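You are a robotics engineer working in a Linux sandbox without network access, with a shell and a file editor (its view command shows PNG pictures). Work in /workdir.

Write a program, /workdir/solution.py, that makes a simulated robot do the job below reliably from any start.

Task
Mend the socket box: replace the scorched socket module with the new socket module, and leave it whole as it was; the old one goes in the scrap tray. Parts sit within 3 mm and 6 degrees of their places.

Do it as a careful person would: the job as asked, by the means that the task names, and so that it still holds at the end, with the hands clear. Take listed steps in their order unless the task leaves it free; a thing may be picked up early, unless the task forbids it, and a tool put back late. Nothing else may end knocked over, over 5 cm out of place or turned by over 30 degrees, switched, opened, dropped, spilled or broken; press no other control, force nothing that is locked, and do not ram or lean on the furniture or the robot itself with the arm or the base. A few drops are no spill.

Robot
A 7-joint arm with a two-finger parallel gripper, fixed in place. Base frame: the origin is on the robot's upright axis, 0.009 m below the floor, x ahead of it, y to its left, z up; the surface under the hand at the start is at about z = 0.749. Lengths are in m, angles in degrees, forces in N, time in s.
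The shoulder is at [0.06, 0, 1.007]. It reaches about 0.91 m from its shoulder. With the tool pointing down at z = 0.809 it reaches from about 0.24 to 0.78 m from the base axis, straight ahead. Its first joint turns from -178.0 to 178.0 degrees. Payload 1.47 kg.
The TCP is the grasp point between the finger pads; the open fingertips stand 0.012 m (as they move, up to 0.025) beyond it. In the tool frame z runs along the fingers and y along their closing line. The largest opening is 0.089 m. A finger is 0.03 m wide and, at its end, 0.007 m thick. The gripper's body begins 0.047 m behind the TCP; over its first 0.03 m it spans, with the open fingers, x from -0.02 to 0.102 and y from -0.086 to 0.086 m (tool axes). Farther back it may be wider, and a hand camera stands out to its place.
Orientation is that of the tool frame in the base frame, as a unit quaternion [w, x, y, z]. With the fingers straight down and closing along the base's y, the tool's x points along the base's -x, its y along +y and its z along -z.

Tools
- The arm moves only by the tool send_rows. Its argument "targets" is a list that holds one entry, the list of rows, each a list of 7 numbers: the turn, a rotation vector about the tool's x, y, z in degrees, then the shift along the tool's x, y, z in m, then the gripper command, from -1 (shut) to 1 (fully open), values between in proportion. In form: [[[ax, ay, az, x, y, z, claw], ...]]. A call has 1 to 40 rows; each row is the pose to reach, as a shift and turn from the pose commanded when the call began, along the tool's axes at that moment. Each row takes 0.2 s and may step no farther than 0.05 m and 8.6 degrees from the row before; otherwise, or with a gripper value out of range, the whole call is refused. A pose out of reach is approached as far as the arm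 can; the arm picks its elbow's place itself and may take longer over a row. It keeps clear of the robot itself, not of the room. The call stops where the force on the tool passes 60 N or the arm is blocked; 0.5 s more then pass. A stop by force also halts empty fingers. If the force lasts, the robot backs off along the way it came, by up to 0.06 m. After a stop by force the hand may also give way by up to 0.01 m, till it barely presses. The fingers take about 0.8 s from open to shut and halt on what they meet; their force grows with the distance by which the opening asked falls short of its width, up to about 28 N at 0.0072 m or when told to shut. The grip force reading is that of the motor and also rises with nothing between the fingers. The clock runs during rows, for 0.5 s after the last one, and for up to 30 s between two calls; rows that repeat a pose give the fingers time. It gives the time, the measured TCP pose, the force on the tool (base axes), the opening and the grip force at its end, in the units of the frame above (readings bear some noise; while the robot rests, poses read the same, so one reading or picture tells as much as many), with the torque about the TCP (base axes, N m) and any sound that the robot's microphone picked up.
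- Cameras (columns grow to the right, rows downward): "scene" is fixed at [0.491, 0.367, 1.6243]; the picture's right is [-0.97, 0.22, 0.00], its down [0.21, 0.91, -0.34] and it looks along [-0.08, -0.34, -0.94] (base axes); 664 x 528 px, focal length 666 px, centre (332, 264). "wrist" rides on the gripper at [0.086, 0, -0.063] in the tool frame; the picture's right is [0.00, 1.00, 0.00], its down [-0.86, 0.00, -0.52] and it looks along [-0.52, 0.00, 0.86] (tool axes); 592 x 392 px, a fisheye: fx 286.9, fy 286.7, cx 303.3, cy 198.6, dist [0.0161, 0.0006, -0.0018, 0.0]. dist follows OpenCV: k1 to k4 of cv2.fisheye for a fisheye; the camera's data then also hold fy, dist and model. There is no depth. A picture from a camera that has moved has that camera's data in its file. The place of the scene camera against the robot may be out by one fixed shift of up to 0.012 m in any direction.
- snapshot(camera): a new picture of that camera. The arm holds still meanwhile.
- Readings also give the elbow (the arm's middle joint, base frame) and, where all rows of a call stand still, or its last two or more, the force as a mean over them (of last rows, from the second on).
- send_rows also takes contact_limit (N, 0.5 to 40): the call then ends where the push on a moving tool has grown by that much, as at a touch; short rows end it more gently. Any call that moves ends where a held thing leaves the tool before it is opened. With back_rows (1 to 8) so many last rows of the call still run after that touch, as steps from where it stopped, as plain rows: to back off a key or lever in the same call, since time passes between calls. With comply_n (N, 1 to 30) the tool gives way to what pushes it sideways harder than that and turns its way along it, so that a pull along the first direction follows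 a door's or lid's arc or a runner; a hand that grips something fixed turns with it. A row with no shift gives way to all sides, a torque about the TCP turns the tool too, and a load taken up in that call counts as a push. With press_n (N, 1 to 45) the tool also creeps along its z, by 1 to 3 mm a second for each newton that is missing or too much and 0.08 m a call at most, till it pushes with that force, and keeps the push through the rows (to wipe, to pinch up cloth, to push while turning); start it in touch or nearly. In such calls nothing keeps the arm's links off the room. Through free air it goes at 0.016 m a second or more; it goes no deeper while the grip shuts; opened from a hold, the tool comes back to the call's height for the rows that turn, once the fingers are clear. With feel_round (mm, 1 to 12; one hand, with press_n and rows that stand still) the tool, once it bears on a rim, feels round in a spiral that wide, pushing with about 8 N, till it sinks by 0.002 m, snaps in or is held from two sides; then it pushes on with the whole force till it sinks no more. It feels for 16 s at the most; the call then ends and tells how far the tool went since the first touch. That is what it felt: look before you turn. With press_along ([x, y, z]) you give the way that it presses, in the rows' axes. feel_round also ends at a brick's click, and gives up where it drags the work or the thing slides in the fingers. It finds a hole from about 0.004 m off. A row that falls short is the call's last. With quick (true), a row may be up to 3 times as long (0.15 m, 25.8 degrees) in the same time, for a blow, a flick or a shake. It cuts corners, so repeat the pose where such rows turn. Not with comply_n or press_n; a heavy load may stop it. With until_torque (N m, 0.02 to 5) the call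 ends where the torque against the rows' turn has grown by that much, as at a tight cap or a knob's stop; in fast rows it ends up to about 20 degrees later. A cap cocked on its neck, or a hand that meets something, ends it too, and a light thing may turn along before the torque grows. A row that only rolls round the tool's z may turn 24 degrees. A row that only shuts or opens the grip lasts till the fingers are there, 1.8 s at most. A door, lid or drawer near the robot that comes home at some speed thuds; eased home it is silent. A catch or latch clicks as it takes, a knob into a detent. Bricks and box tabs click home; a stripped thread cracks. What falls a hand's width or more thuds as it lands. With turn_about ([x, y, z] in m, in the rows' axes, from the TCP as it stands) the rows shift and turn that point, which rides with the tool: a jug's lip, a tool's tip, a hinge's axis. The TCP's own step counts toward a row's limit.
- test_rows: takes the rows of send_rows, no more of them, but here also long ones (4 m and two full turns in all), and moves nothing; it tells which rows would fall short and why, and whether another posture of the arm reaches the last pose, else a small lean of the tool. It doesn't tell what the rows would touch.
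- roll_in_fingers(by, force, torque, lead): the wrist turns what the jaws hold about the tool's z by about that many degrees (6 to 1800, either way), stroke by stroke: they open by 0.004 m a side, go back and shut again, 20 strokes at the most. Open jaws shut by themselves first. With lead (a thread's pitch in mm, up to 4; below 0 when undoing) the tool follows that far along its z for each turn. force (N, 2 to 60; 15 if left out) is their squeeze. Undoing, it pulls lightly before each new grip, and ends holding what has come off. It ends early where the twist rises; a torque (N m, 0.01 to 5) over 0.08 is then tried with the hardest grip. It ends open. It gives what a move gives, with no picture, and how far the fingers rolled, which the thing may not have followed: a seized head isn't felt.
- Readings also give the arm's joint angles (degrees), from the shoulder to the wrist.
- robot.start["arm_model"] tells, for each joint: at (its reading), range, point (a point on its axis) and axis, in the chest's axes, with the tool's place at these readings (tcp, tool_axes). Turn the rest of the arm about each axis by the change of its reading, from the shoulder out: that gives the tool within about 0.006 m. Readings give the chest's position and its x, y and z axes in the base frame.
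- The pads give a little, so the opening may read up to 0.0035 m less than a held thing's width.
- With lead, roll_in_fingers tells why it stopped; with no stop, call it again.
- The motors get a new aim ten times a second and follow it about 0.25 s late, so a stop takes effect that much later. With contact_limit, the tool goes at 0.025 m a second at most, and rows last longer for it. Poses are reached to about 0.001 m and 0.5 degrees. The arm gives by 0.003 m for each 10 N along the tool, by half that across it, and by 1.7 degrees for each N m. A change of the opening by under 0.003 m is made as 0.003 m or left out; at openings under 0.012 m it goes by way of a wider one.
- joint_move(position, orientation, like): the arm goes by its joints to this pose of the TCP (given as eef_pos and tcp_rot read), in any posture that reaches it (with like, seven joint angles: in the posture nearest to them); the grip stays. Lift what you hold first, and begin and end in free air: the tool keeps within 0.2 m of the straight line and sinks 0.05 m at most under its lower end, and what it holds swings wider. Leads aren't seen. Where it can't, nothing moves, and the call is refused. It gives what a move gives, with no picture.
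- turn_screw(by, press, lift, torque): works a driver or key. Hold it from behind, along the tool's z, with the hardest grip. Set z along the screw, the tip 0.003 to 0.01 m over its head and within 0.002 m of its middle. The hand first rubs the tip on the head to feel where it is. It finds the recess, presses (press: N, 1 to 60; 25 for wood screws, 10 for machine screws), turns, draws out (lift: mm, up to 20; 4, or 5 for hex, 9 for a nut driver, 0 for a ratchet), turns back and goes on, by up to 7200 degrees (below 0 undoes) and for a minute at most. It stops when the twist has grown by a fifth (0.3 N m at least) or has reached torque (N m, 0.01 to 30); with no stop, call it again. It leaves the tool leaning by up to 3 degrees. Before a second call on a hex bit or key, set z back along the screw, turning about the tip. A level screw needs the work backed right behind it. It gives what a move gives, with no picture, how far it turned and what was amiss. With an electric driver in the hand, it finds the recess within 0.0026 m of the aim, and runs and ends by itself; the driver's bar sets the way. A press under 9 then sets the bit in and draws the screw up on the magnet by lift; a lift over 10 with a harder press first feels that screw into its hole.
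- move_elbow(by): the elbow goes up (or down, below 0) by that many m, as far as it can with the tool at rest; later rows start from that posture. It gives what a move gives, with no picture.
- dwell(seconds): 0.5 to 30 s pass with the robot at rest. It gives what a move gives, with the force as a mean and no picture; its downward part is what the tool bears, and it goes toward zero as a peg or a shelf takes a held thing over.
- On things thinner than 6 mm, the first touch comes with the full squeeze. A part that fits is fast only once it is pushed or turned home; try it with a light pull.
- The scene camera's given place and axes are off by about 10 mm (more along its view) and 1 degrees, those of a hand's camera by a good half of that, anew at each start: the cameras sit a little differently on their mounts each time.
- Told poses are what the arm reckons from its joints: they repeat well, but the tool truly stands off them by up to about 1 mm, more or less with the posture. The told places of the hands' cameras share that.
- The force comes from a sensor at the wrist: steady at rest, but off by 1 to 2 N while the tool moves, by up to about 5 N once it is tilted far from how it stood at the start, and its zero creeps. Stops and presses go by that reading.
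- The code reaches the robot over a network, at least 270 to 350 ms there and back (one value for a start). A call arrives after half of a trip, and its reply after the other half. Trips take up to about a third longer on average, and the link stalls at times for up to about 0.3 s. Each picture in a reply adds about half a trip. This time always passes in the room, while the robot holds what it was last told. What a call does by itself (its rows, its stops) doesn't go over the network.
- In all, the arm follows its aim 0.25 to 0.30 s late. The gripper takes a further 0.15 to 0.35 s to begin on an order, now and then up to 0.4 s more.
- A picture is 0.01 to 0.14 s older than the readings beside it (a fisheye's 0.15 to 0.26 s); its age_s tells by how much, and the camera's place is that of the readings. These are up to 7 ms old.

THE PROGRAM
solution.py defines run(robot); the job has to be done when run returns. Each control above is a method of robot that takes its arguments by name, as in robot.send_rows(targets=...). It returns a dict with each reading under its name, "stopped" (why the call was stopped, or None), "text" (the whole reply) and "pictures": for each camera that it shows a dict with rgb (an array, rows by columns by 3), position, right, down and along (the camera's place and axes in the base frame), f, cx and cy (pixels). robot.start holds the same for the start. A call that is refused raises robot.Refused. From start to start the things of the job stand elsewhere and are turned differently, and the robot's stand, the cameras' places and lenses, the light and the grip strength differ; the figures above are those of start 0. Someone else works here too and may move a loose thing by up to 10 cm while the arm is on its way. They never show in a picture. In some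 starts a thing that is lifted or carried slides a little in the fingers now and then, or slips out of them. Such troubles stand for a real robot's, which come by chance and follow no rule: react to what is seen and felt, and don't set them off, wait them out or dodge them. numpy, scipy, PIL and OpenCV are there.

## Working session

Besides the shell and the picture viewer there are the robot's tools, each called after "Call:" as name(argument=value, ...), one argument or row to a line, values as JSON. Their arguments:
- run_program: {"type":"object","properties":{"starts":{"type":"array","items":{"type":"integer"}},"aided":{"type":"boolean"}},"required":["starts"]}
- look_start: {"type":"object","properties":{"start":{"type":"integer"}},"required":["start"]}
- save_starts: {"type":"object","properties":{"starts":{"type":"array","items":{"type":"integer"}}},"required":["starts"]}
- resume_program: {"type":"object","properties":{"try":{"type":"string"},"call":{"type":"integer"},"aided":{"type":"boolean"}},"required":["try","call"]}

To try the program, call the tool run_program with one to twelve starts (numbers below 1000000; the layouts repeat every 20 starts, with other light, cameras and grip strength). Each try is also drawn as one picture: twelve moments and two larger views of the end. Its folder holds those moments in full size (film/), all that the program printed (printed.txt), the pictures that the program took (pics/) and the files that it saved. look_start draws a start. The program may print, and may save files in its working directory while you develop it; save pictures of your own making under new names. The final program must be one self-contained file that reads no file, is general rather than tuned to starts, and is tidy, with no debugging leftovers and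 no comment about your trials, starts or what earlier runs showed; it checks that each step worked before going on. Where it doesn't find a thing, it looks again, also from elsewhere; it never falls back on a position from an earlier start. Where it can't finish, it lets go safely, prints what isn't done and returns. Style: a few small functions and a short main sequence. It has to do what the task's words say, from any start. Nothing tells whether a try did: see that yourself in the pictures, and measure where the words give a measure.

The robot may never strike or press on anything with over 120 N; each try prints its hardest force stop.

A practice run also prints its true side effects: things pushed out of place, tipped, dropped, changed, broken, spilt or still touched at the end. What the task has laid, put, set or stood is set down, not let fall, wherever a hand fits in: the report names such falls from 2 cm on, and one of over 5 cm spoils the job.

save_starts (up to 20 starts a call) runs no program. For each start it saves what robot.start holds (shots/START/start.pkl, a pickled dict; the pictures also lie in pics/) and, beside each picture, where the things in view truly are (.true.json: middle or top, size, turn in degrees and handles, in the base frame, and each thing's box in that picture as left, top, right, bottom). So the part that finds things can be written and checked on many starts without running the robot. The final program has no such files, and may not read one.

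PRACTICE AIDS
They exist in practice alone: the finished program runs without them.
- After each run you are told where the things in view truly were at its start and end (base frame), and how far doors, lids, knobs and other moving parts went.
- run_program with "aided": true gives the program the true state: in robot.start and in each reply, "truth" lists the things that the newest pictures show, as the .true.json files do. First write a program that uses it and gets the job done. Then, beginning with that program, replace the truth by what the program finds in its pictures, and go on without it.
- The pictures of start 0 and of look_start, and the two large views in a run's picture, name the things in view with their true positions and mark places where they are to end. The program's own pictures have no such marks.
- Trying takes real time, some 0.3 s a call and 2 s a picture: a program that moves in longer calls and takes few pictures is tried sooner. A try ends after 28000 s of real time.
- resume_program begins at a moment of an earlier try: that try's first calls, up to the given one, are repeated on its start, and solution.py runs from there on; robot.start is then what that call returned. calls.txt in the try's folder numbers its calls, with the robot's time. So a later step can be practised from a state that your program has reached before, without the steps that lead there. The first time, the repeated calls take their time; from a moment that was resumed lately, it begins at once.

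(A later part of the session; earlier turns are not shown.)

Call:
run_program(
  starts=[0,4],
  aided=true,
)

```text
start 0: the program ran to its end; ended at 20 s after 10 calls; force stops 0; side effects: none; picture: runs/015_start0/film.png
truly, at the start (base frame, m): switch module middle [0.568, 0.113, 0.825], turned -84.0 degrees; new socket module middle [0.455, -0.028, 0.762], turned 104.0 degrees; lamp module middle [0.573, 0.061, 0.825], turned -84.0 degrees; cover frame middle [0.571, 0.087, 0.831], turned -84.0 degrees; scorched socket module middle [0.571, 0.087, 0.825], turned -84.0 degrees; mod scrap top [0.55, 0.299, 0.753], turned -84.0 degrees; socket block middle [0.571, 0.087, 0.786], turned -84.0 degrees; rubber damper middle [0.55, -0.163, 0.754], turned 96.0 degrees; scrap tray middle [0.55, 0.299, 0.762], turned -84.0 degrees
truly, at the end (base frame, m): switch module middle [0.568, 0.113, 0.825], turned -84.0 degrees; new socket module middle [0.455, -0.028, 0.762], turned 104.0 degrees; lamp module middle [0.573, 0.061, 0.825], turned -84.0 degrees; cover frame middle [0.571, 0.087, 0.831], turned -84.0 degrees; scorched socket module middle [0.571, 0.087, 0.825], turned -84.0 degrees; mod scrap top [0.55, 0.299, 0.753], turned -84.0 degrees; socket block middle [0.571, 0.087, 0.786], turned -84.0 degrees; scrap tray middle [0.55, 0.299, 0.762], turned -84.0 degrees; rubber damper middle [0.609, -0.157, 0.754], turned 96.0 degrees; rubber damper middle [0.55, -0.163, 0.754], turned 96.0 degrees; rubber damper middle [0.614, -0.207, 0.754], turned 96.0 degrees; rubber damper middle [0.555, -0.213, 0.754], turned 96.0 degrees; square fan middle [0.609, -0.311, 0.762], turned -81.0 degrees
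Stopped: a pose is out of reach. Not done: find the things; take the cover frame off; put the scorched module in the scrap tray; fit the new module; put the cover frame back.

start 4: the program ran to its end; ended at 465 s after 352 calls; force stops 0; side effects: none; picture: runs/015_start4/film.png
truly, at the start (base frame, m): switch module middle [0.593, -0.025, 0.814], turned -89.0 degrees; new socket module middle [0.467, -0.185, 0.751], turned -59.0 degrees; lamp module middle [0.594, -0.078, 0.814], turned -89.0 degrees; cover frame middle [0.594, -0.051, 0.82], turned -89.0 degrees; scorched socket module middle [0.594, -0.051, 0.814], turned -89.0 degrees; mod scrap top [0.59, 0.162, 0.742], turned -89.0 degrees; socket block middle [0.594, -0.051, 0.775], turned -89.0 degrees; scrap tray middle [0.59, 0.162, 0.751], turned -89.0 degrees
truly, at the end (base frame, m): switch module middle [0.593, -0.025, 0.814], turned -89.0 degrees; new socket module middle [0.593, -0.052, 0.814], turned -89.0 degrees; lamp module middle [0.594, -0.078, 0.814], turned -88.0 degrees; cover frame middle [0.593, -0.052, 0.82], turned -89.0 degrees; scorched socket module middle [0.59, 0.162, 0.757], turned -89.0 degrees; mod scrap top [0.59, 0.162, 0.742], turned -89.0 degrees; socket block middle [0.593, -0.052, 0.775], turned -89.0 degrees; scrap tray middle [0.59, 0.162, 0.751], turned -89.0 degrees; rubber damper middle [0.614, -0.298, 0.743], turned 91.0 degrees; rubber damper middle [0.554, -0.299, 0.743], turned 91.0 degrees; rubber damper middle [0.615, -0.348, 0.743], turned 91.0 degrees; rubber damper middle [0.555, -0.349, 0.743], turned 91.0 degrees
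Trying again: the new module does not go in.
The socket box is mended.
```

```bash
cd /workdir && wc -l dev/p?.py; cut -c1-260 runs/015_start0/log.txt; grep -v "^  " runs/015_start4/log.txt | cut -c1-170 | sed 's/, / /g' | head -60
```

```text
  321 dev/p1.py
  275 dev/p2.py
  329 dev/p3.py
  925 total

LOCATE box True best 0.73 of 2 first [0.73, 0.68] [571.0, 85.7, 822.3] y-83.9 tilt0.1
  #1 t5  [0.5221, 0.0777, 0.9999] F [-0.3, 0.0, 0.0] M [0.01, 0.01, -0.01] w 0.0888   elbow 1.29
  #2 shot 0
LOCATE box True best 0.70 of 2 first [0.7, 0.61] [570.0, 88.5, 821.5] y-83.8 tilt0.1
CALIB [570.0, 89.0, 820.2] y-83.9 tilt0.0 mount [0.04, 0.02, -0.11] [0.03, -0.09, -0.01]
  #4 t9  [0.5552, 0.088, 0.8821] F [0.0, -0.2, -0.7] M [0.03, 0.0, 0.0] w 0.0888   elbow 1.29
  #5 shot 1
LOCATE box True best 0.61 of 9 first [0.61, 0.54, 0.44, 0.54] [571.9, 87.9, 819.0] y-83.9 tilt0.0
CALIB [574.0, 86.0, 822.4] y-84.4 tilt0.0 mount [0.83, -1.56, -3.37] [0.35, 0.47, 0.42]
  #7 t17  [0.5738, 0.085, 0.891] F [0.0, -0.4, 0.4] M [0.07, 0.0, -0.01] w 0.0888   elbow 1.15
  #8 shot 2
LOCATE box True best 0.73 of 5 first [0.44, 0.28, 0.19, 0.73] [572.1, 89.5, 819.8] y-84.4 tilt0.1
CALIB [570.7, 87.2, 822.2] y-84.3 tilt0.0 mount [-0.65, 1.41, -4.06] [0.31, 0.44, 0.29]
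  #9 SHORT would fall short: row 18, 19, 20, 21, 22, 23, 24, 25 (row 18: joint 6, 7 at its end (1 is at the shoulder); short by 0.002 m and 9.0 degrees; another posture of the arm reaches the last pose)
PRINT Stopped: a pose is out of reach. Not done: find the things; take the cover frame off; put the scorched module in the scrap tray; fit the new module; put the cover frame back.
  #10 t20  [0.5739, 0.0851, 0.9706] F [-0.2, -0.1, 0.0] M [0.02, -0.03, -0.01] w 0.0888   elbow 1.16
CPU 5

LOCATE box True best 0.76 of 4 first [0.05 -0.04 0.76 0.68] [589.6 -55.1 822.2] y-89.4 tilt0.2
LOCATE box True best 0.73 of 4 first [0.27 0.2 0.73 0.63] [594.0 -47.7 823.5] y-89.4 tilt0.0
CALIB [594.1 -47.0 824.9] y-89.4 tilt0.0 mount [0.07 -0.01 0.13] [0.02 -0.19 -0.02]
LOCATE box True best 0.63 of 3 first [0.63 0.6 0.5] [590.9 -46.9 822.8] y-89.5 tilt0.0
CALIB [594.2 -49.8 817.1] y-89.3 tilt0.0 mount [2.89 -4.15 6.59] [-0.64 -0.16 -0.17]
LOCATE box True best 0.70 of 3 first [0.5 0.7 0.61] [592.8 -48.6 815.3] y-89.3 tilt0.3
CALIB [593.8 -50.8 813.5] y-89.2 tilt0.0 mount [3.48 -1.9 9.24] [-0.15 -0.04 -0.29]
LOCATE box True best 0.61 of 7 first [0.61 0.55 0.44 0.55] [594.6 -51.7 813.0] y-89.1 tilt0.2
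CALIB [594.2 -51.4 812.2] y-89.0 tilt0.0 mount [3.64 -1.6 10.35] [0.05 0.06 -0.48]
CALIB [594.2 -51.4 812.4] y-89.0 tilt0.0 mount [3.63 -1.48 10.22] [0.07 0.06 -0.49]
LOCATE tray True best 0.70 of 3 first [0.44 0.7 0.65] [589.4 160.8 736.9] y91.3 tilt0.1
LOCATE new module True best 0.85 of 8 first [0.85 0.74 0.49 0.48] [467.9 -187.5 750.9] y-58.9 tilt90.1
PICK frame cost 2.4 lean -0 turn 97 w 0.060 -> bench [-180.0 -165.0 -74.2] y-0.0 tilt0.0
LOCATE box True best 0.74 of 2 first [0.74 0.64] [594.1 -50.9 812.2] y-88.9 tilt0.2
SETTLE True [-0.0 0.24 0.11]
SETDOWN frame
PICK old module cost 0.3 lean 35 turn 96 w 0.048 -> tray [-211.5 -0.7 -58.5] y0.0 tilt0.2
LOCATE box True best 0.67 of 2 first [0.67 0.56] [593.8 -50.7 812.7] y-88.9 tilt0.2
SETTLE True [0.58 0.31 0.63]
SETDOWN old module
LOCATE tray True best 0.61 of 2 first [0.61 0.53] [590.0 162.1 738.2] y91.1 tilt0.2
LOCATE old module True best 0.70 of 2 first [0.7 0.62] [591.5 162.1 758.1] y-89.4 tilt0.2
PICK new module cost 44.8 lean 0 turn 56 w 0.031 -> bench [20.0 -163.3 -61.4] y90.0 tilt90.2
LOCATE new module True best 0.90 of 2 first [0.9 0.81] [469.6 -186.6 750.2] y-59.4 tilt90.0
SETTLE True [0.12 0.23 -0.2]
SETDOWN new module
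PICK new module cost 43.7 lean -0 turn 192 w 0.048 -> bench [21.7 -165.0 -61.4] y0.0 tilt90.0
LOCATE new module True best 0.67 of 2 first [0.67 0.56] [427.9 -74.3 748.9] y0.7 tilt89.8
SETTLE True [0.2 -0.51 0.05]
SETDOWN new module
PICK new module cost 25.4 lean 55 turn 100 w 0.048 -> bench [20.0 -165.0 -60.7] y0.0 tilt0.2
LOCATE new module True best 0.84 of 2 first [0.84 0.74] [428.2 -77.4 749.4] y-88.4 tilt90.5
SETTLE True [0.27 -0.09 -0.24]
SETDOWN new module
PICK new module cost 0.1 lean 35 turn 102 w 0.048 -> box [-0.0 0.0 0.0] y-0.0 tilt0.0
LOCATE new module True best 0.85 of 2 first [0.85 0.69] [429.8 -75.2 751.4] y-88.8 tilt0.3
SETTLE True [0.12 -0.03 0.28]
INSERT new module
LOCATE box True best 0.69 of 4 first [0.56 0.61 0.69 0.58] [593.5 -51.4 812.8] y-88.9 tilt0.2
SIGHT new module in box [0.01 -0.47 39.24] [0.05 -0.3 -0.16] | change of hold [0.14 -0.59 -1.29] [-0.05 -0.39 -0.07]
LOCATE box True best 0.67 of 4 first [0.45 0.47 0.67 0.57] [593.8 -51.1 813.0] y-88.9 tilt0.4
SIGHT new module in box [0.97 -1.68 23.66] [-0.01 -2.98 -0.2] | change of hold [1.34 -1.5 2.81] [0.01 -2.9 0.06]
SETTLE True [-0.25 0.15 -0.16]
LOCATE box True best 0.69 of 4 first [0.58 0.65 0.69 0.59] [593.5 -51.4 812.6] y-88.8 tilt0.4
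SIGHT new module in box [0.27 -1.31 24.04] [-0.02 11.78 0.02] | change of hold [0.07 -1.26 4.83] [-0.03 11.76 0.01]
SETTLE False [-0.38 0.95 0.4]
LOCATE box True best 0.74 of 4 first [0.66 0.66 0.74 0.64] [593.5 -50.9 812.7] y-88.8 tilt0.3
SIGHT new module in box [-0.41 -0.65 25.28] [-0.13 1.36 0.14] | change of hold [-0.0 -0.5 0.65] [-0.0 0.53 -0.04]
SETTLE False [0.23 -0.14 1.31]
LOCATE box True best 0.69 of 4 first [0.58 0.54 0.69 0.64] [593.6 -51.5 813.3] y-88.8 tilt0.3
SIGHT new module in box [0.15 0.57 24.63] [-0.11 -0.62 0.27] | change of hold [-0.08 0.34 -0.44] [-0.1 -0.21 0.44]
SETTLE True [-0.24 0.46 0.17]
LOCATE box True best 0.75 of 4 first [0.64 0.64 0.75 0.65] [593.5 -51.3 812.5] y-88.7 tilt0.3
SIGHT new module in box [-1.04 -0.45 25.14] [-0.24 0.43 -0.38] | change of hold [0.36 -0.08 0.22] [0.0 0.19 -0.45]
SETTLE False [-0.71 0.01 1.3]
LOCATE box True best 0.75 of 4 first [0.65 0.65 0.75 0.65] [593.4 -50.9 812.7] y-88.7 tilt0.4
SIGHT new module in box [-0.86 0.61 25.01] [0.18 -0.03 0.21] | change of hold [-0.97 -0.02 -0.11] [0.0 0.06 0.1]
SETTLE False [-0.6 0.1 1.2]
LOCATE box True best 0.76 of 4 first [0.58 0.58 0.76 0.66] [593.5 -51.4 813.0] y-88.8 tilt0.4
```

```bash
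cd /workdir && ls . dev runs | head -80 && cat dev/p1.py
```

```text
.:
dev
pics
runs
shots
solution.py
start0
v

dev:
aided1.py
debug.py
dims.py
lib0.py
lib1.py
m.py
mont.py
p1.py
p2.py
p3.py
pick.py
show.py
t1.py
t2.py
t3.py
t4.py
t5.py
t6.py
vis0.py

runs:
003_start0
004_start0
005_start0
006_start0
007_start0
008_start0
009_start0
010_start0
011_start0
012_start0
013_start0
013_start1
013_start11
013_start12
013_start2
013_start3
013_start4
013_start9
014_start0
015_start0
015_start4
"""Replace the scorched module of a socket box with the new one.

Each thing is modelled as a few coloured blocks. It is found by sliding drawings of it over a
picture and placed exactly by fitting its edges. Poses are 4 x 4 matrices in the base frame,
lengths are in m and angles in degrees. The box's origin is the seat of its middle module, with x
toward the lamp; the frame and the modules have their origins there when they are home.
"""
from collections import namedtuple
from itertools import product

import cv2
import numpy as np
from numpy.linalg import inv, norm
from scipy.optimize import least_squares
from scipy.spatial.transform import Rotation


class Trouble(Exception):
    """A step did not go as planned."""


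# ---------------------------------------------------------------- poses

UP = np.array([0.0, 0.0, 1.0])


def rigid(at, rotation):
    m = np.eye(4)
    m[:3, :3], m[:3, 3] = rotation.as_matrix(), at
    return m


def pose(at=(0, 0, 0), yaw=0.0, pitch=0.0, roll=0.0):
    return rigid(at, Rotation.from_euler("ZYX", [yaw, pitch, roll], degrees=True))


def twist(step):
    return rigid(step[:3], Rotation.from_rotvec(step[3:], degrees=True))


def turn_of(m):
    return Rotation.from_matrix(m[:3, :3]).as_rotvec(degrees=True)


def yaw_of(m):
    return np.degrees(np.arctan2(-m[0, 1], m[1, 1]))


def raised(m, height):
    return pose(height * UP) @ m


def apply(m, points):
    return points @ m[:3, :3].T + m[:3, 3]


def unit(v):
    return v / (norm(v, axis=-1, keepdims=True) + 1e-12)


def grid(middle, radius, cell):
    """A level square of points."""
    steps = cell * np.arange(-round(radius / cell), round(radius / cell) + 1)
    return middle + np.stack(np.meshgrid(steps, steps, [0.0]), -1)[:, :, 0]


# ---------------------------------------------------------------- shapes

Solid = namedtuple("Solid", "low high colour disc")
WHITE, DARK, GREY, BLACK = (215, 218, 216), (55, 57, 60), (150, 155, 157), (42, 44, 43)
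WOOD, RED, GREEN, TAN = (125, 98, 75), (178, 68, 64), (65, 178, 92), (148, 122, 85)
BENCH = (120, 147, 120)


def solid(colour, half_x, half_y, bottom, top, x=0, y=0, disc=False):
    """A block or a flat disc, given in mm."""
    low, high = np.array([[x - half_x, y - half_y, bottom], [x + half_x, y + half_y, top]]) / 1000
    return Solid(low, high, np.array(colour, float), disc)


def module(colour, x=0):
    return [solid(DARK, 11.25, 20, -13.5, 0, x), solid(colour, 12.75, 24, 0, 10.5, x),
            solid(colour, 12.75, 21, 10.5, 17, x)]


def walls(colour, half_x, half_y, thick_x, thick_y, bottom, top):
    x, y = half_x - thick_x / 2, half_y - thick_y / 2
    return ([solid(colour, thick_x / 2, half_y, bottom, top, s * x, 0) for s in (-1, 1)]
            + [solid(colour, half_x, thick_y / 2, bottom, top, 0, s * y) for s in (-1, 1)])


SHAPES = {
    "box": [solid(WOOD, 125, 70, -74.2, -30), solid(GREY, 49.5, 26.5, -30, 0),
            *module(WHITE, -26.5)[1:], solid(RED, 9.15, 16.8, 17, 17.2, -26.5),
            *module(WHITE, 26.5)[1:], solid(GREEN, 7.5, 7.5, 17, 17.2, 26.5, disc=True)],
    "tray": [solid(RED, 47.5, 65, 0, 4), *walls(RED, 47.5, 65, 3, 3, 4, 25)],
    "frame": walls(WHITE, 52, 30, 12, 8.5, 11.5, 15) + walls(WHITE, 52, 30, 2.5, 2.5, 0, 11.5),
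    "old module": module(TAN) + [solid(DARK, 8.5, 8.5, 17, 17.2, 1.5, 5, disc=True)],
    "new module": module(WHITE),
}
FIXTURES = ("box", "tray")
FACES = [pose(), pose(pitch=-90), pose(roll=90), pose(pitch=180), pose(pitch=90), pose(roll=-90)]


def tip_reach(width):
    """How far the fingertips stand beyond the TCP at an opening."""
    return np.sqrt(0.055 ** 2 - (width / 2 - 0.00893) ** 2) - 0.03004


def fingers(width):
    tip = 1000 * tip_reach(width)
    return [solid(BLACK, half, out / 2, tip - 90, tip - back, 0, side * (500 * width + out / 2))
            for side in (-1, 1) for half, out, back in ((15, 8, 0), (16, 14, 15), (17, 40, 33))]


def bounds(shape):
    return np.min([s.low for s in shape], 0), np.max([s.high for s in shape], 0)


def footing(shape, at):
    """The frame under a thing's middle, z along its most upright axis, and its size along that."""
    low, high = bounds(shape)
    face = max(FACES, key=lambda f: (at @ f)[2, 2])
    size = (high - low) @ np.abs(face[:3, :3])
    return at @ pose((low + high) / 2) @ face @ pose(-size[2] / 2 * UP), size


def stood(shape, turned, spot):
    """The pose of a thing that is turned like this and stands on the spot."""
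    return pose(spot - footing(shape, turned)[0][:3, 3]) @ turned


def outline(shape):
    """Points along a shape's edges, and the edges' directions there."""
    points, ways = [], []
    for s in shape:
        size = s.high - s.low
        if s.disc:
            ring = np.exp(2j * np.pi * np.arange(20) / 20)
            marks = [([0.5 + r.real / 2, 0.5 + r.imag / 2, 1], [-r.imag, r.real, 0]) for r in ring]
        else:
            marks = [(np.insert(corner, axis, part), np.eye(3)[axis])
                     for axis in range(3) for corner in product((0.0, 1.0), repeat=2)
                     for part in np.linspace(0.1, 0.9, min(int(size[axis] / 0.002), 24))]
        points += [s.low + size * part for part, _ in marks]
        ways += [way for _, way in marks]
    return np.array(points), np.array(ways)


def cast(things, origin, rays):
    """What each ray meets first of the (shape, pose) pairs: its distance, colour and steepness."""
    depth, steep = np.full(len(rays), np.inf), np.zeros(len(rays))
    colour = np.tile(np.array(BENCH, float), (len(rays), 1))
    for shape, at in things:
        start, way = apply(inv(at), origin), rays @ at[:3, :3] + 1e-12
        slowness = np.ascontiguousarray(1 / way.T)
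        for s in shape:
            a, b = (s.low - start)[:, None] * slowness, (s.high - start)[:, None] * slowness
            near = np.minimum(a, b)
            entry = near.max(0)
            hit = (0 < entry) & (entry < np.maximum(a, b).min(0)) & (entry < depth)
            if s.disc:
                off = start + entry[:, None] * way - (s.low + s.high) / 2
                hit &= 2 * norm(off, axis=1) < s.high[0] - s.low[0]
            depth[hit], colour[hit] = entry[hit], s.colour
            steep[hit] = 1 - np.abs(at[2, near[:, hit].argmax(0)])
    return depth, colour, steep


# ---------------------------------------------------------------- seeing

Edges = namedtuple("Edges", "view points pixels normals share")
RESTING = np.array([0.02, 0.02, 0.001, 0.3, 0.3, 20])   # expected error of a guess, as in twist()
PROPPED = np.array([0.02, 0.02, 0.015, 10, 10, 20])
PINCHED = np.array([0.003, 0.002, 0.005, 0.5, 2, 1])
MOUNTED = np.array([0.006, 0.006, 0.006, 0.7, 0.7, 0.7])


def tone(rgb):
    """Colours with their hue stressed over their brightness."""
    return np.float32(4 * rgb - 3 * rgb.mean(-1, keepdims=True))


class View:
    """A picture with its camera's lens and place."""

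    def __init__(self, picture, mount):
        self.rgb = cv2.GaussianBlur(np.float32(picture["rgb"]), (0, 0), 0.6)
        axes = np.column_stack([picture[key] for key in ("right", "down", "along")])
        self.told = rigid(picture["position"], Rotation.from_matrix(axes))
        self.camera = self.told @ mount
        self.eye = self.camera[:3, 3]
        self.focal = np.array([picture["f"], picture.get("fy", picture["f"])])
        self.centre = np.array([picture["cx"], picture["cy"]])
        self.angles = np.linspace(0, 1.5, 1500)
        self.radii = np.tan(self.angles)
        if "dist" in picture:
            self.radii = self.angles * np.polyval([*picture["dist"][::-1], 1], self.angles ** 2)

    def project(self, points, camera=None):
        q = apply(inv(self.camera if camera is None else camera), points)
        angle = np.arctan2(norm(q[..., :2], axis=-1), q[..., 2])
        radius = np.interp(angle, self.angles, self.radii)[..., None]
        return unit(q[..., :2]) * radius * self.focal + self.centre

    def colours(self, pixels):
        return cv2.remap(self.rgb, np.float32(pixels), None, cv2.INTER_CUBIC, None, cv2.BORDER_REPLICATE)

    def shows(self, things, points):
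        """Which points are in the picture and not hidden."""
        pixels, rays = self.project(points), points - self.eye
        inside = ((pixels > 8) & (pixels + 8 < self.rgb.shape[1::-1])).all(1)
        inside &= unit(rays) @ self.camera[:3, 2] > 0.55
        return inside & (cast(things, self.eye, unit(rays))[0] > norm(rays, axis=1) - 0.0001)

    def draw(self, things, points, shade):
        """The colours to expect toward these points if upright faces lose this share of light."""
        _, colour, steep = cast(things, self.eye, unit(points.reshape(-1, 3) - self.eye))
        return (colour * (1 - shade * steep[:, None])).reshape(points.shape)

    def edges(self, shape, at, others, reach):
        """Seek each visible edge point within so many pixels of where it is expected."""
        things, (points, ways) = others + [(shape, at)], outline(shape)
        seen = self.shows(things, apply(at, points))
        points, world = points[seen], apply(at, points[seen])
        sight = world - self.eye
        aside = 0.0025 * norm(sight, axis=1)[:, None] * unit(np.cross(sight, ways[seen] @ at[:3, :3].T))
        contrasts = np.array([self.draw(things, world + aside, shade) - self.draw(things, world - aside, shade)
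                              for shade in (0.1, 0.7)])
        sharp = norm(contrasts, axis=2).max(0) > 80
        if sharp.sum() < 20:
            return Edges(self, points[:0], np.zeros((0, 2)), np.zeros((0, 2)), 0.0)
        pixels = self.project(world[sharp])
        normals = unit(self.project((world + aside)[sharp]) - pixels)
        offsets, found = self.steps(pixels, normals, unit(contrasts[:, sharp]), reach)
        pixels += offsets[:, None] * normals
        return Edges(self, points[sharp][found], pixels[found], normals[found], found.mean())

    def steps(self, pixels, normals, contrasts, reach):
        """Where along each normal the colour steps as expected, and whether it does at all."""
        offsets = np.arange(-reach - 1, reach + 1.1, 0.5)
        lines = pixels[:, None] + offsets[:, None] * normals[:, None]
        along = normals[:, None, ::-1] * [1, -1]
        strips = np.mean([self.colours(lines + side * along) for side in (-1, 0, 1)], 0)
        slope = np.einsum("nsc,knc->kns", strips[:, 2:] - strips[:, :-2], contrasts).max(0)
        before, here, after, offsets = slope[:, :-2], slope[:, 1:-1], slope[:, 2:], offsets[2:-2]
        merit = here * ((here >= before) & (here > after)) * np.exp(-0.5 * (offsets / reach) ** 2)
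        exact = offsets + 0.25 * (before - after) / np.minimum(before - 2 * here + after, -1e-6)
        return exact[np.arange(len(merit)), merit.argmax(1)], merit.max(1) > 6

    def earth_slot(self, at):
        """How plainly a module at this pose shows its straight slot where it belongs."""
        spots = np.array([[(x, y, 0.017) for x in (0.0055, 0.008)] for y in np.linspace(-0.003, 0.003, 13)])
        light = self.colours(self.project(apply(at, spots))).mean((1, 2))
        return min(light[0], light[-1]) - light[3:-3].min()


def adjust(sightings, place, unknowns, spread):
    """The unknowns for which place(view, unknowns) -> (thing, camera) best explains the edges."""
    def misses(x):
        result = [x]
        for e in sightings:
            at, camera = place(e.view, x)
            off = ((e.view.project(apply(at, e.points), camera) - e.pixels) * e.normals).sum(1)
            result.append(np.sign(off) * np.sqrt(np.log1p((off / spread) ** 2) * 60 * spread / max(len(off), 1)))
        return np.concatenate(result)
    return least_squares(misses, unknowns, method="lm", xtol=1e-3, ftol=1e-4).x


def fit(view, shape, guess, others, play):
    """Refine a guessed pose by the picture's edges. Gives how well it then fits, and the pose."""
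    foot, size = footing(shape, guess)
    pivot = foot @ pose(size[2] * UP)
    rest = inv(pivot) @ guess

    def place(view, x):
        return pivot @ twist(x * play) @ rest, view.camera
    x, at = np.zeros(6), guess
    for reach in np.geomspace(np.clip(1.3 / norm(pivot[:3, 3] - view.eye), 5, 10), 2, 5):
        x = adjust([view.edges(shape, at, others, reach)], place, x, reach / 4)
        at = place(view, x)[0]
    return likeness(view, shape, at, others) * view.edges(shape, at, others, 1).share, at


def concord(picture, drawings):
    """How well each drawing agrees with each window of a picture in pattern and contrast, up to 1."""
    size = drawings[0].shape[:2]
    means = [cv2.blur(p, size[::-1], anchor=(0, 0)) for p in (picture, picture ** 2)]
    spread = (means[1] - means[0] ** 2).sum(2)[:picture.shape[0] - size[0] + 1, :picture.shape[1] - size[1] + 1]
    return np.array([2 * cv2.matchTemplate(picture, d, cv2.TM_CCOEFF) / np.prod(size)
                     / (spread + d.var((0, 1)).sum() + 1) for d in drawings])


def likeness(view, shape, at, others):
    """The correlation between what picture and drawing add to the other things, on level faces."""
    low, high = bounds(shape)
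    points = apply(at, np.random.default_rng(0).uniform(low - 0.012, high + 0.012, (2000, 3)))
    _, drawn, steep = cast(others + [(shape, at)], view.eye, unit(points - view.eye))
    use = view.shows(others, points) & (steep < 0.5)
    if use.sum() < 200:
        return 0.0
    without = view.draw(others, points[use], 0)
    added = [tone(c - without) for c in (view.colours(view.project(points[None, use]))[0], drawn[use])]
    return float(np.vdot(*(unit((c - c.mean(0)).ravel()) for c in added)))


def match(view, shape, faces, floor, spot, radius):
    """Slide drawings of a thing that stands on a floor over the picture; gives poses, best first."""
    low, high = bounds(shape)
    half = 0.55 * norm(high - low)
    cell, middle = min(half / 18, 0.005), spot + 0.7 * (high - low)[2] * UP
    picture = tone(view.colours(view.project(grid(middle, radius + half, cell))))
    patch, ground, hits = grid(middle, half, cell), ([solid(floor, 900, 900, -1, 0)], pose(spot)), []
    for face in faces:
        poses = [stood(shape, pose(yaw=yaw) @ face, spot) for yaw in range(0, 360, 12)]
        scores = concord(picture, [tone(view.draw([ground, (shape, at)], patch, 0.45)) for at in poses])
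        best, mid = scores.max(0), scores.shape[1] // 2
        for i, j in np.argwhere((best == cv2.dilate(best, np.ones((19, 19)))) & (best > 0.3)):
            shift = pose(((j - mid) * cell, (i - mid) * cell, 0))
            hits.append((best[i, j], shift @ poses[scores[:, i, j].argmax()]))
    return [at for _, at in sorted(hits, key=lambda hit: -hit[0])]
```

```bash
cd /workdir && cat dev/p2.py
```

```text
# ---------------------------------------------------------------- the arm

OPEN = 0.0888
BENCH_HEIGHT = 0.749   # only a first guess; the cameras and a touch give the true one
SHOULDER = np.array([0.06, 0.0, 1.007])
BODY = [solid(WHITE, 40, 55, -320, -47), solid(BLACK, 52, 22, -110, -50, 52)]


def tool_pose(tip, heading, lean=0.0, width=0.048):
    """Fingertips at tip, the hand leaning toward heading, its camera on the other side."""
    return pose(tip, heading, 180 + lean) @ pose(-tip_reach(width) * UP)


def lean_of(tool):
    return np.degrees(np.arctan2(tool[2, 0], -tool[2, 2]))


def bearing(m):
    return np.degrees(np.arctan2(m[1, 3] - SHOULDER[1], m[0, 3] - SHOULDER[0]))


def wrist_turn(tool):
    """The heading, counted from the last joint's stop."""
    return (yaw_of(tool) - bearing(tool)) % 360


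def strain(tool):
    """The cost of a pose that comes near the end of the arm's reach or of the wrist's turn."""
    way = tool[:3, 3] - 0.247 * tool[:3, 2] - SHOULDER
    stretch = np.hypot(way @ tool[:3, 2], norm(np.cross(way, tool[:3, 2])) - 0.076)
    worst = max((stretch - 0.6) / 0.042, (abs(wrist_turn(tool) - 180) - 130) / 30, 0)
    return 2 * worst if worst < 1 else np.inf


def line(start, goal, step=0.03):
    """Rows on a straight way that turns round the side which the wrist allows."""
    headings = [bearing(m) + wrist_turn(m) for m in (start, goal)]
    first, last = (pose(yaw=-h) @ pose(-m[:3, 3]) @ m for h, m in zip(headings, (start, goal)))
    way, turn, tilt = (goal - start)[:3, 3], headings[1] - headings[0], turn_of(inv(first) @ last)
    count = int(max(norm(way) / step, (abs(turn) + norm(tilt)) / 7.5)) + 1
    return [pose(start[:3, 3] + s * way, headings[0] + s * turn) @ first @ twist([0, 0, 0, *s * tilt])
            for s in np.arange(1, count + 1) / count]


def upright(tool):
    """A pose near this one in which the hand can turn freely."""
    at = tool[:3, 3].copy()
    at[:2] = unit(at[:2]) * np.clip(norm(at[:2]), 0.42, 0.6)
    return pose(at, yaw_of(tool), 180)


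def lookout(point):
    """A pose from which the wrist camera looks down on a point of the bench."""
    tip = unit(point[:2]) * np.clip(norm(point[:2]) - 0.04, 0.4, 0.74)
    return tool_pose([*tip, BENCH_HEIGHT + 0.23], bearing(pose(point)) + 180, 25)


def clearance(things, points):
    """The least distance between points and (shape, pose) pairs."""
    gaps = [1.0]
    for shape, at in things:
        local = np.ascontiguousarray(apply(inv(at), points).T)
        gaps += [norm(local - local.clip(s.low[:, None], s.high[:, None]), axis=0).min(initial=1) for s in shape]
    return min(gaps)


class Arm:
    """Moves the tool and keeps the latest readings."""

    def __init__(self, robot):
        self.robot, self.opening, self.pinch, self.heard = robot, OPEN, 0.0, ""
        self.note(robot.start)

    def note(self, reply):
        self.tool = rigid(reply["eef_pos"], Rotation.from_quat(np.roll(reply["tcp_rot"], -1)))
        self.width, self.force = reply["width"], np.array(reply["wrist_force"])
        self.heard += str(reply.get("heard", ""))

    def rows(self, poses):
        steps = [inv(self.tool) @ m for m in poses]
        return [np.array([[*turn_of(s), *s[:3, 3], 2 * self.opening / OPEN - 1] for s in steps]).tolist()]

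    def send(self, poses, **options):
        """Go through the poses; tells whether the arm was stopped on the way."""
        reply = self.robot.send_rows(targets=self.rows(poses), **options)
        self.note(reply)
        if self.pinch and (self.width < self.pinch - 0.004 or "left the tool" in reply["text"]):
            self.grip(0.0)
            raise Trouble("a part slipped in the fingers")
        return bool(reply["stopped"])

    def grip(self, opening):
        """Set the opening; pinch is then the width of what is held, or 0."""
        self.opening, self.pinch = opening, 0.0
        self.send([self.tool] * 2)
        if opening == 0 and self.width > 0.004:
            self.pinch = self.width

    def move(self, goal):
        while True:
            path = line(self.tool, goal)
            if "would fall short" in self.robot.test_rows(targets=self.rows(path[:40])):
                raise Trouble("a pose is out of reach")
            if self.send(path[:40]):
                raise Trouble("the arm met something")
            if len(path) <= 40:
                return

    def swing(self, goal):
        """Go to a pose high over the bench by the joints, ending with the elbow up."""
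        turn = np.roll(Rotation.from_matrix(goal[:3, :3]).as_quat(), 1)
        like = [float(bearing(goal)), 0, 0, 100, 0, 90, float(180 - wrist_turn(goal))]
        try:
            self.note(self.robot.joint_move(position=goal[:3, 3].tolist(), orientation=turn.tolist(), like=like))
        except self.robot.Refused as refusal:
            raise Trouble("a pose is out of reach") from refusal

    def feel(self, goal, force=4.0):
        """Go slowly toward a pose; tells whether the tool touched something."""
        return self.send(line(self.tool, goal, 0.003)[:40], contact_limit=force)

    def settle(self, goal):
        """Go slowly to a pose and correct until the fingertips stand exactly over their place."""
        for _ in range(4):
            if self.feel(goal):
                return False
            if norm(((goal - self.tool) @ [0, 0, tip_reach(self.width), 1])[:2]) < 0.0003:
                break
        return True

    def push(self, force, way, poses, **options):
        self.send(poses, press_n=force, press_along=(way @ self.tool[:3, :3]).tolist(), **options)


# ---------------------------------------------------------------- where things are

HOVER = 0.04
SURE, LIKELY = 0.6, 0.4
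LOOKOUTS = ((0.15, -0.15), (0.15, 0.1), (-0.15, 0.1), (-0.15, -0.15), (0.0, -0.2), (0.0, 0.0))


class Work:
    """Knows where the things are, looks for them, and takes the hand around them."""

    def __init__(self, robot):
        self.robot, self.arm, self.mount = robot, Arm(robot), np.eye(4)
        self.at, self.seated, self.clutter = {}, {"frame", "old module"}, np.zeros((0, 3))
        self.held = self.hold = None

    def shape(self, name):
        extra = [s for part in sorted(self.seated) for s in SHAPES[part]] if name == "box" else []
        return SHAPES[name] + extra

    def seat(self, name):
        """From now on the part counts as a piece of the box."""
        self.seated.add(name)
        del self.at[name]

    def foot(self, name):
        return footing(self.shape(name), self.at[name])[0]

    def standing(self, but=None):
        return [(self.shape(name), at) for name, at in self.at.items() if name not in (but, self.held)]

    def in_hand(self, tool, but=None):
        held = [(SHAPES[self.held], tool @ self.hold)] if self.held not in (None, but) else []
        return [(fingers(self.arm.width), tool)] + held

    def others(self, name):
        return self.standing(name) + self.in_hand(self.arm.tool, name)

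    def look(self, camera="wrist"):
        picture = self.robot.snapshot(camera=camera)["pictures"][camera]
        return View(picture, self.mount if camera == "wrist" else np.eye(4))

    def floor(self, point, bearers=FIXTURES):
        """The colour of the surface below a point, and the spot on it."""
        bench = self.foot("box")[2, 3] if "box" in self.at else BENCH_HEIGHT
        above = np.array([*point[:2], bench + 1])
        depth, colour, _ = cast([(self.shape(name), self.at[name]) for name in bearers], above, -UP[None])
        return colour[0], above - min(depth[0], 1) * UP

    def guesses(self, view, name):
        """Sets of poses to try: where the thing was, around there, then all over the picture."""
        faces, bearers = (FACES[:1], ()) if name in FIXTURES else (FACES[:4], FIXTURES)

        def around(point, radius, bearers=bearers):
            return match(view, self.shape(name), faces, *self.floor(point, bearers), radius)
        if name in self.at:
            yield [self.at[name]]
            yield around(self.at[name][:3, 3], 0.04)[:4]
        tried = []
        for hit in around(view.eye, 1.1 * (view.eye[2] - BENCH_HEIGHT), ()):
            if len(tried) < 5 and all(norm(hit[:3, 3] - point) > 0.04 for point in tried):
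                tried.append(hit[:3, 3])
                yield around(hit[:3, 3], 0.03)[:4]
        if bearers:
            yield around(self.at["tray"][:3, 3], 0.06)[:4]
            yield around(apply(self.at["box"], np.array([0, -0.05, 0])), 0.14)[:4]

    def locate(self, view, name):
        """Seek a thing that is not held in one picture; tells whether it is there."""
        shape, others, best, found = self.shape(name), self.others(name), LIKELY, None
        for guesses in self.guesses(view, name):
            for guess, (play, doubt) in product(guesses, ((RESTING, 0.0), (PROPPED, 0.1))):
                score, at = fit(view, shape, guess, others, play)
                if score - doubt > best:
                    best, found = score - doubt, at
            if best > SURE:
                break
        if found is None:
            return False
        if name != "box" and np.trace(inv(self.at.get(name, found))[:2] @ found[:, :2]) < 0:
            found = found @ pose(yaw=180)
        self.at[name] = found
        return True

    def find(self, name, view=None):
        """Look for a thing, if need be from other places; gives the view that shows it."""
        points = [apply(self.at["box"], np.array([x, y, 0])) for x, y in LOOKOUTS]
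        last = [self.at[name][:3, 3]] if name in self.at else []
        view = view or self.look()
        for point in last + points:
            if self.locate(view, name):
                return view
            self.arm.opening = 0.0 if self.held else OPEN
            self.travel(lookout(point))
            view = self.look()
        raise Trouble(f"the {name} is not to be seen")

    def sight_held(self):
        """Measure the held part and the box in one picture."""
        view, shape, at = self.look(), SHAPES[self.held], self.arm.tool @ self.hold
        score, at = max((fit(view, shape, raised(at, -slid), self.others(self.held), PINCHED)
                         for slid in (0.0, 0.006)), key=lambda found: found[0])
        if score > LIKELY:
            self.hold = inv(self.arm.tool) @ at
        if not self.locate(view, "box"):
            raise Trouble("the box is not to be seen")

    def obstacles(self, but=None):
        """Points all over the tops of the things."""
        things, sky = self.standing(but), self.at["box"][:3, 3] + 20 * UP
        rays = unit(grid(self.foot("box")[:3, 3], 0.36, 0.004).reshape(-1, 3) - sky)
        depth = cast(things, sky, rays)[0]
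        return sky + rays[depth < np.inf] * depth[depth < np.inf, None]

    def travel(self, goal):
        """Go up as far as needed to clear everything, across, and down to the goal."""
        start, points = self.arm.tool, self.obstacles()
        turning = abs(wrist_turn(goal) - wrist_turn(start)) > 70
        for level in max(start[2, 3], goal[2, 3]) + np.arange(0, 0.15, 0.02):
            first, last = (raised(m, level - m[2, 3]) for m in (start, goal))
            stops = [first, upright(first), upright(last), last] if turning else [first, last]
            swept = [thing for a, b in zip(stops, stops[1:]) for m in line(a, b, 0.015)
                     for thing in self.in_hand(m) + [(BODY, m)]]
            if clearance(swept, points) > (0.04 if turning else 0.015):
                break
        for before, stop in zip([start] + stops, stops + [goal]):
            if not np.allclose(before, stop, atol=0.005):
                self.arm.move(stop)

    def hover(self, name, tool):
        """Go over a tool pose at a thing and look at the thing again; gives the corrected pose."""
        offset = inv(self.at[name]) @ tool
        self.travel(raised(tool, HOVER))
        view = self.find(name)
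        if name == "new module" and self.at[name][2, 2] > 0.9:
            self.at[name] = max(self.at[name], self.at[name] @ pose(yaw=180), key=view.earth_slot)
        off = inv(self.arm.tool) @ raised(self.at[name] @ offset, HOVER)
        if norm(off[:3, 3]) > 0.01 or norm(turn_of(off)) > 10:
            raise Trouble(f"the {name} is not where it was")
        return self.at[name] @ offset
```

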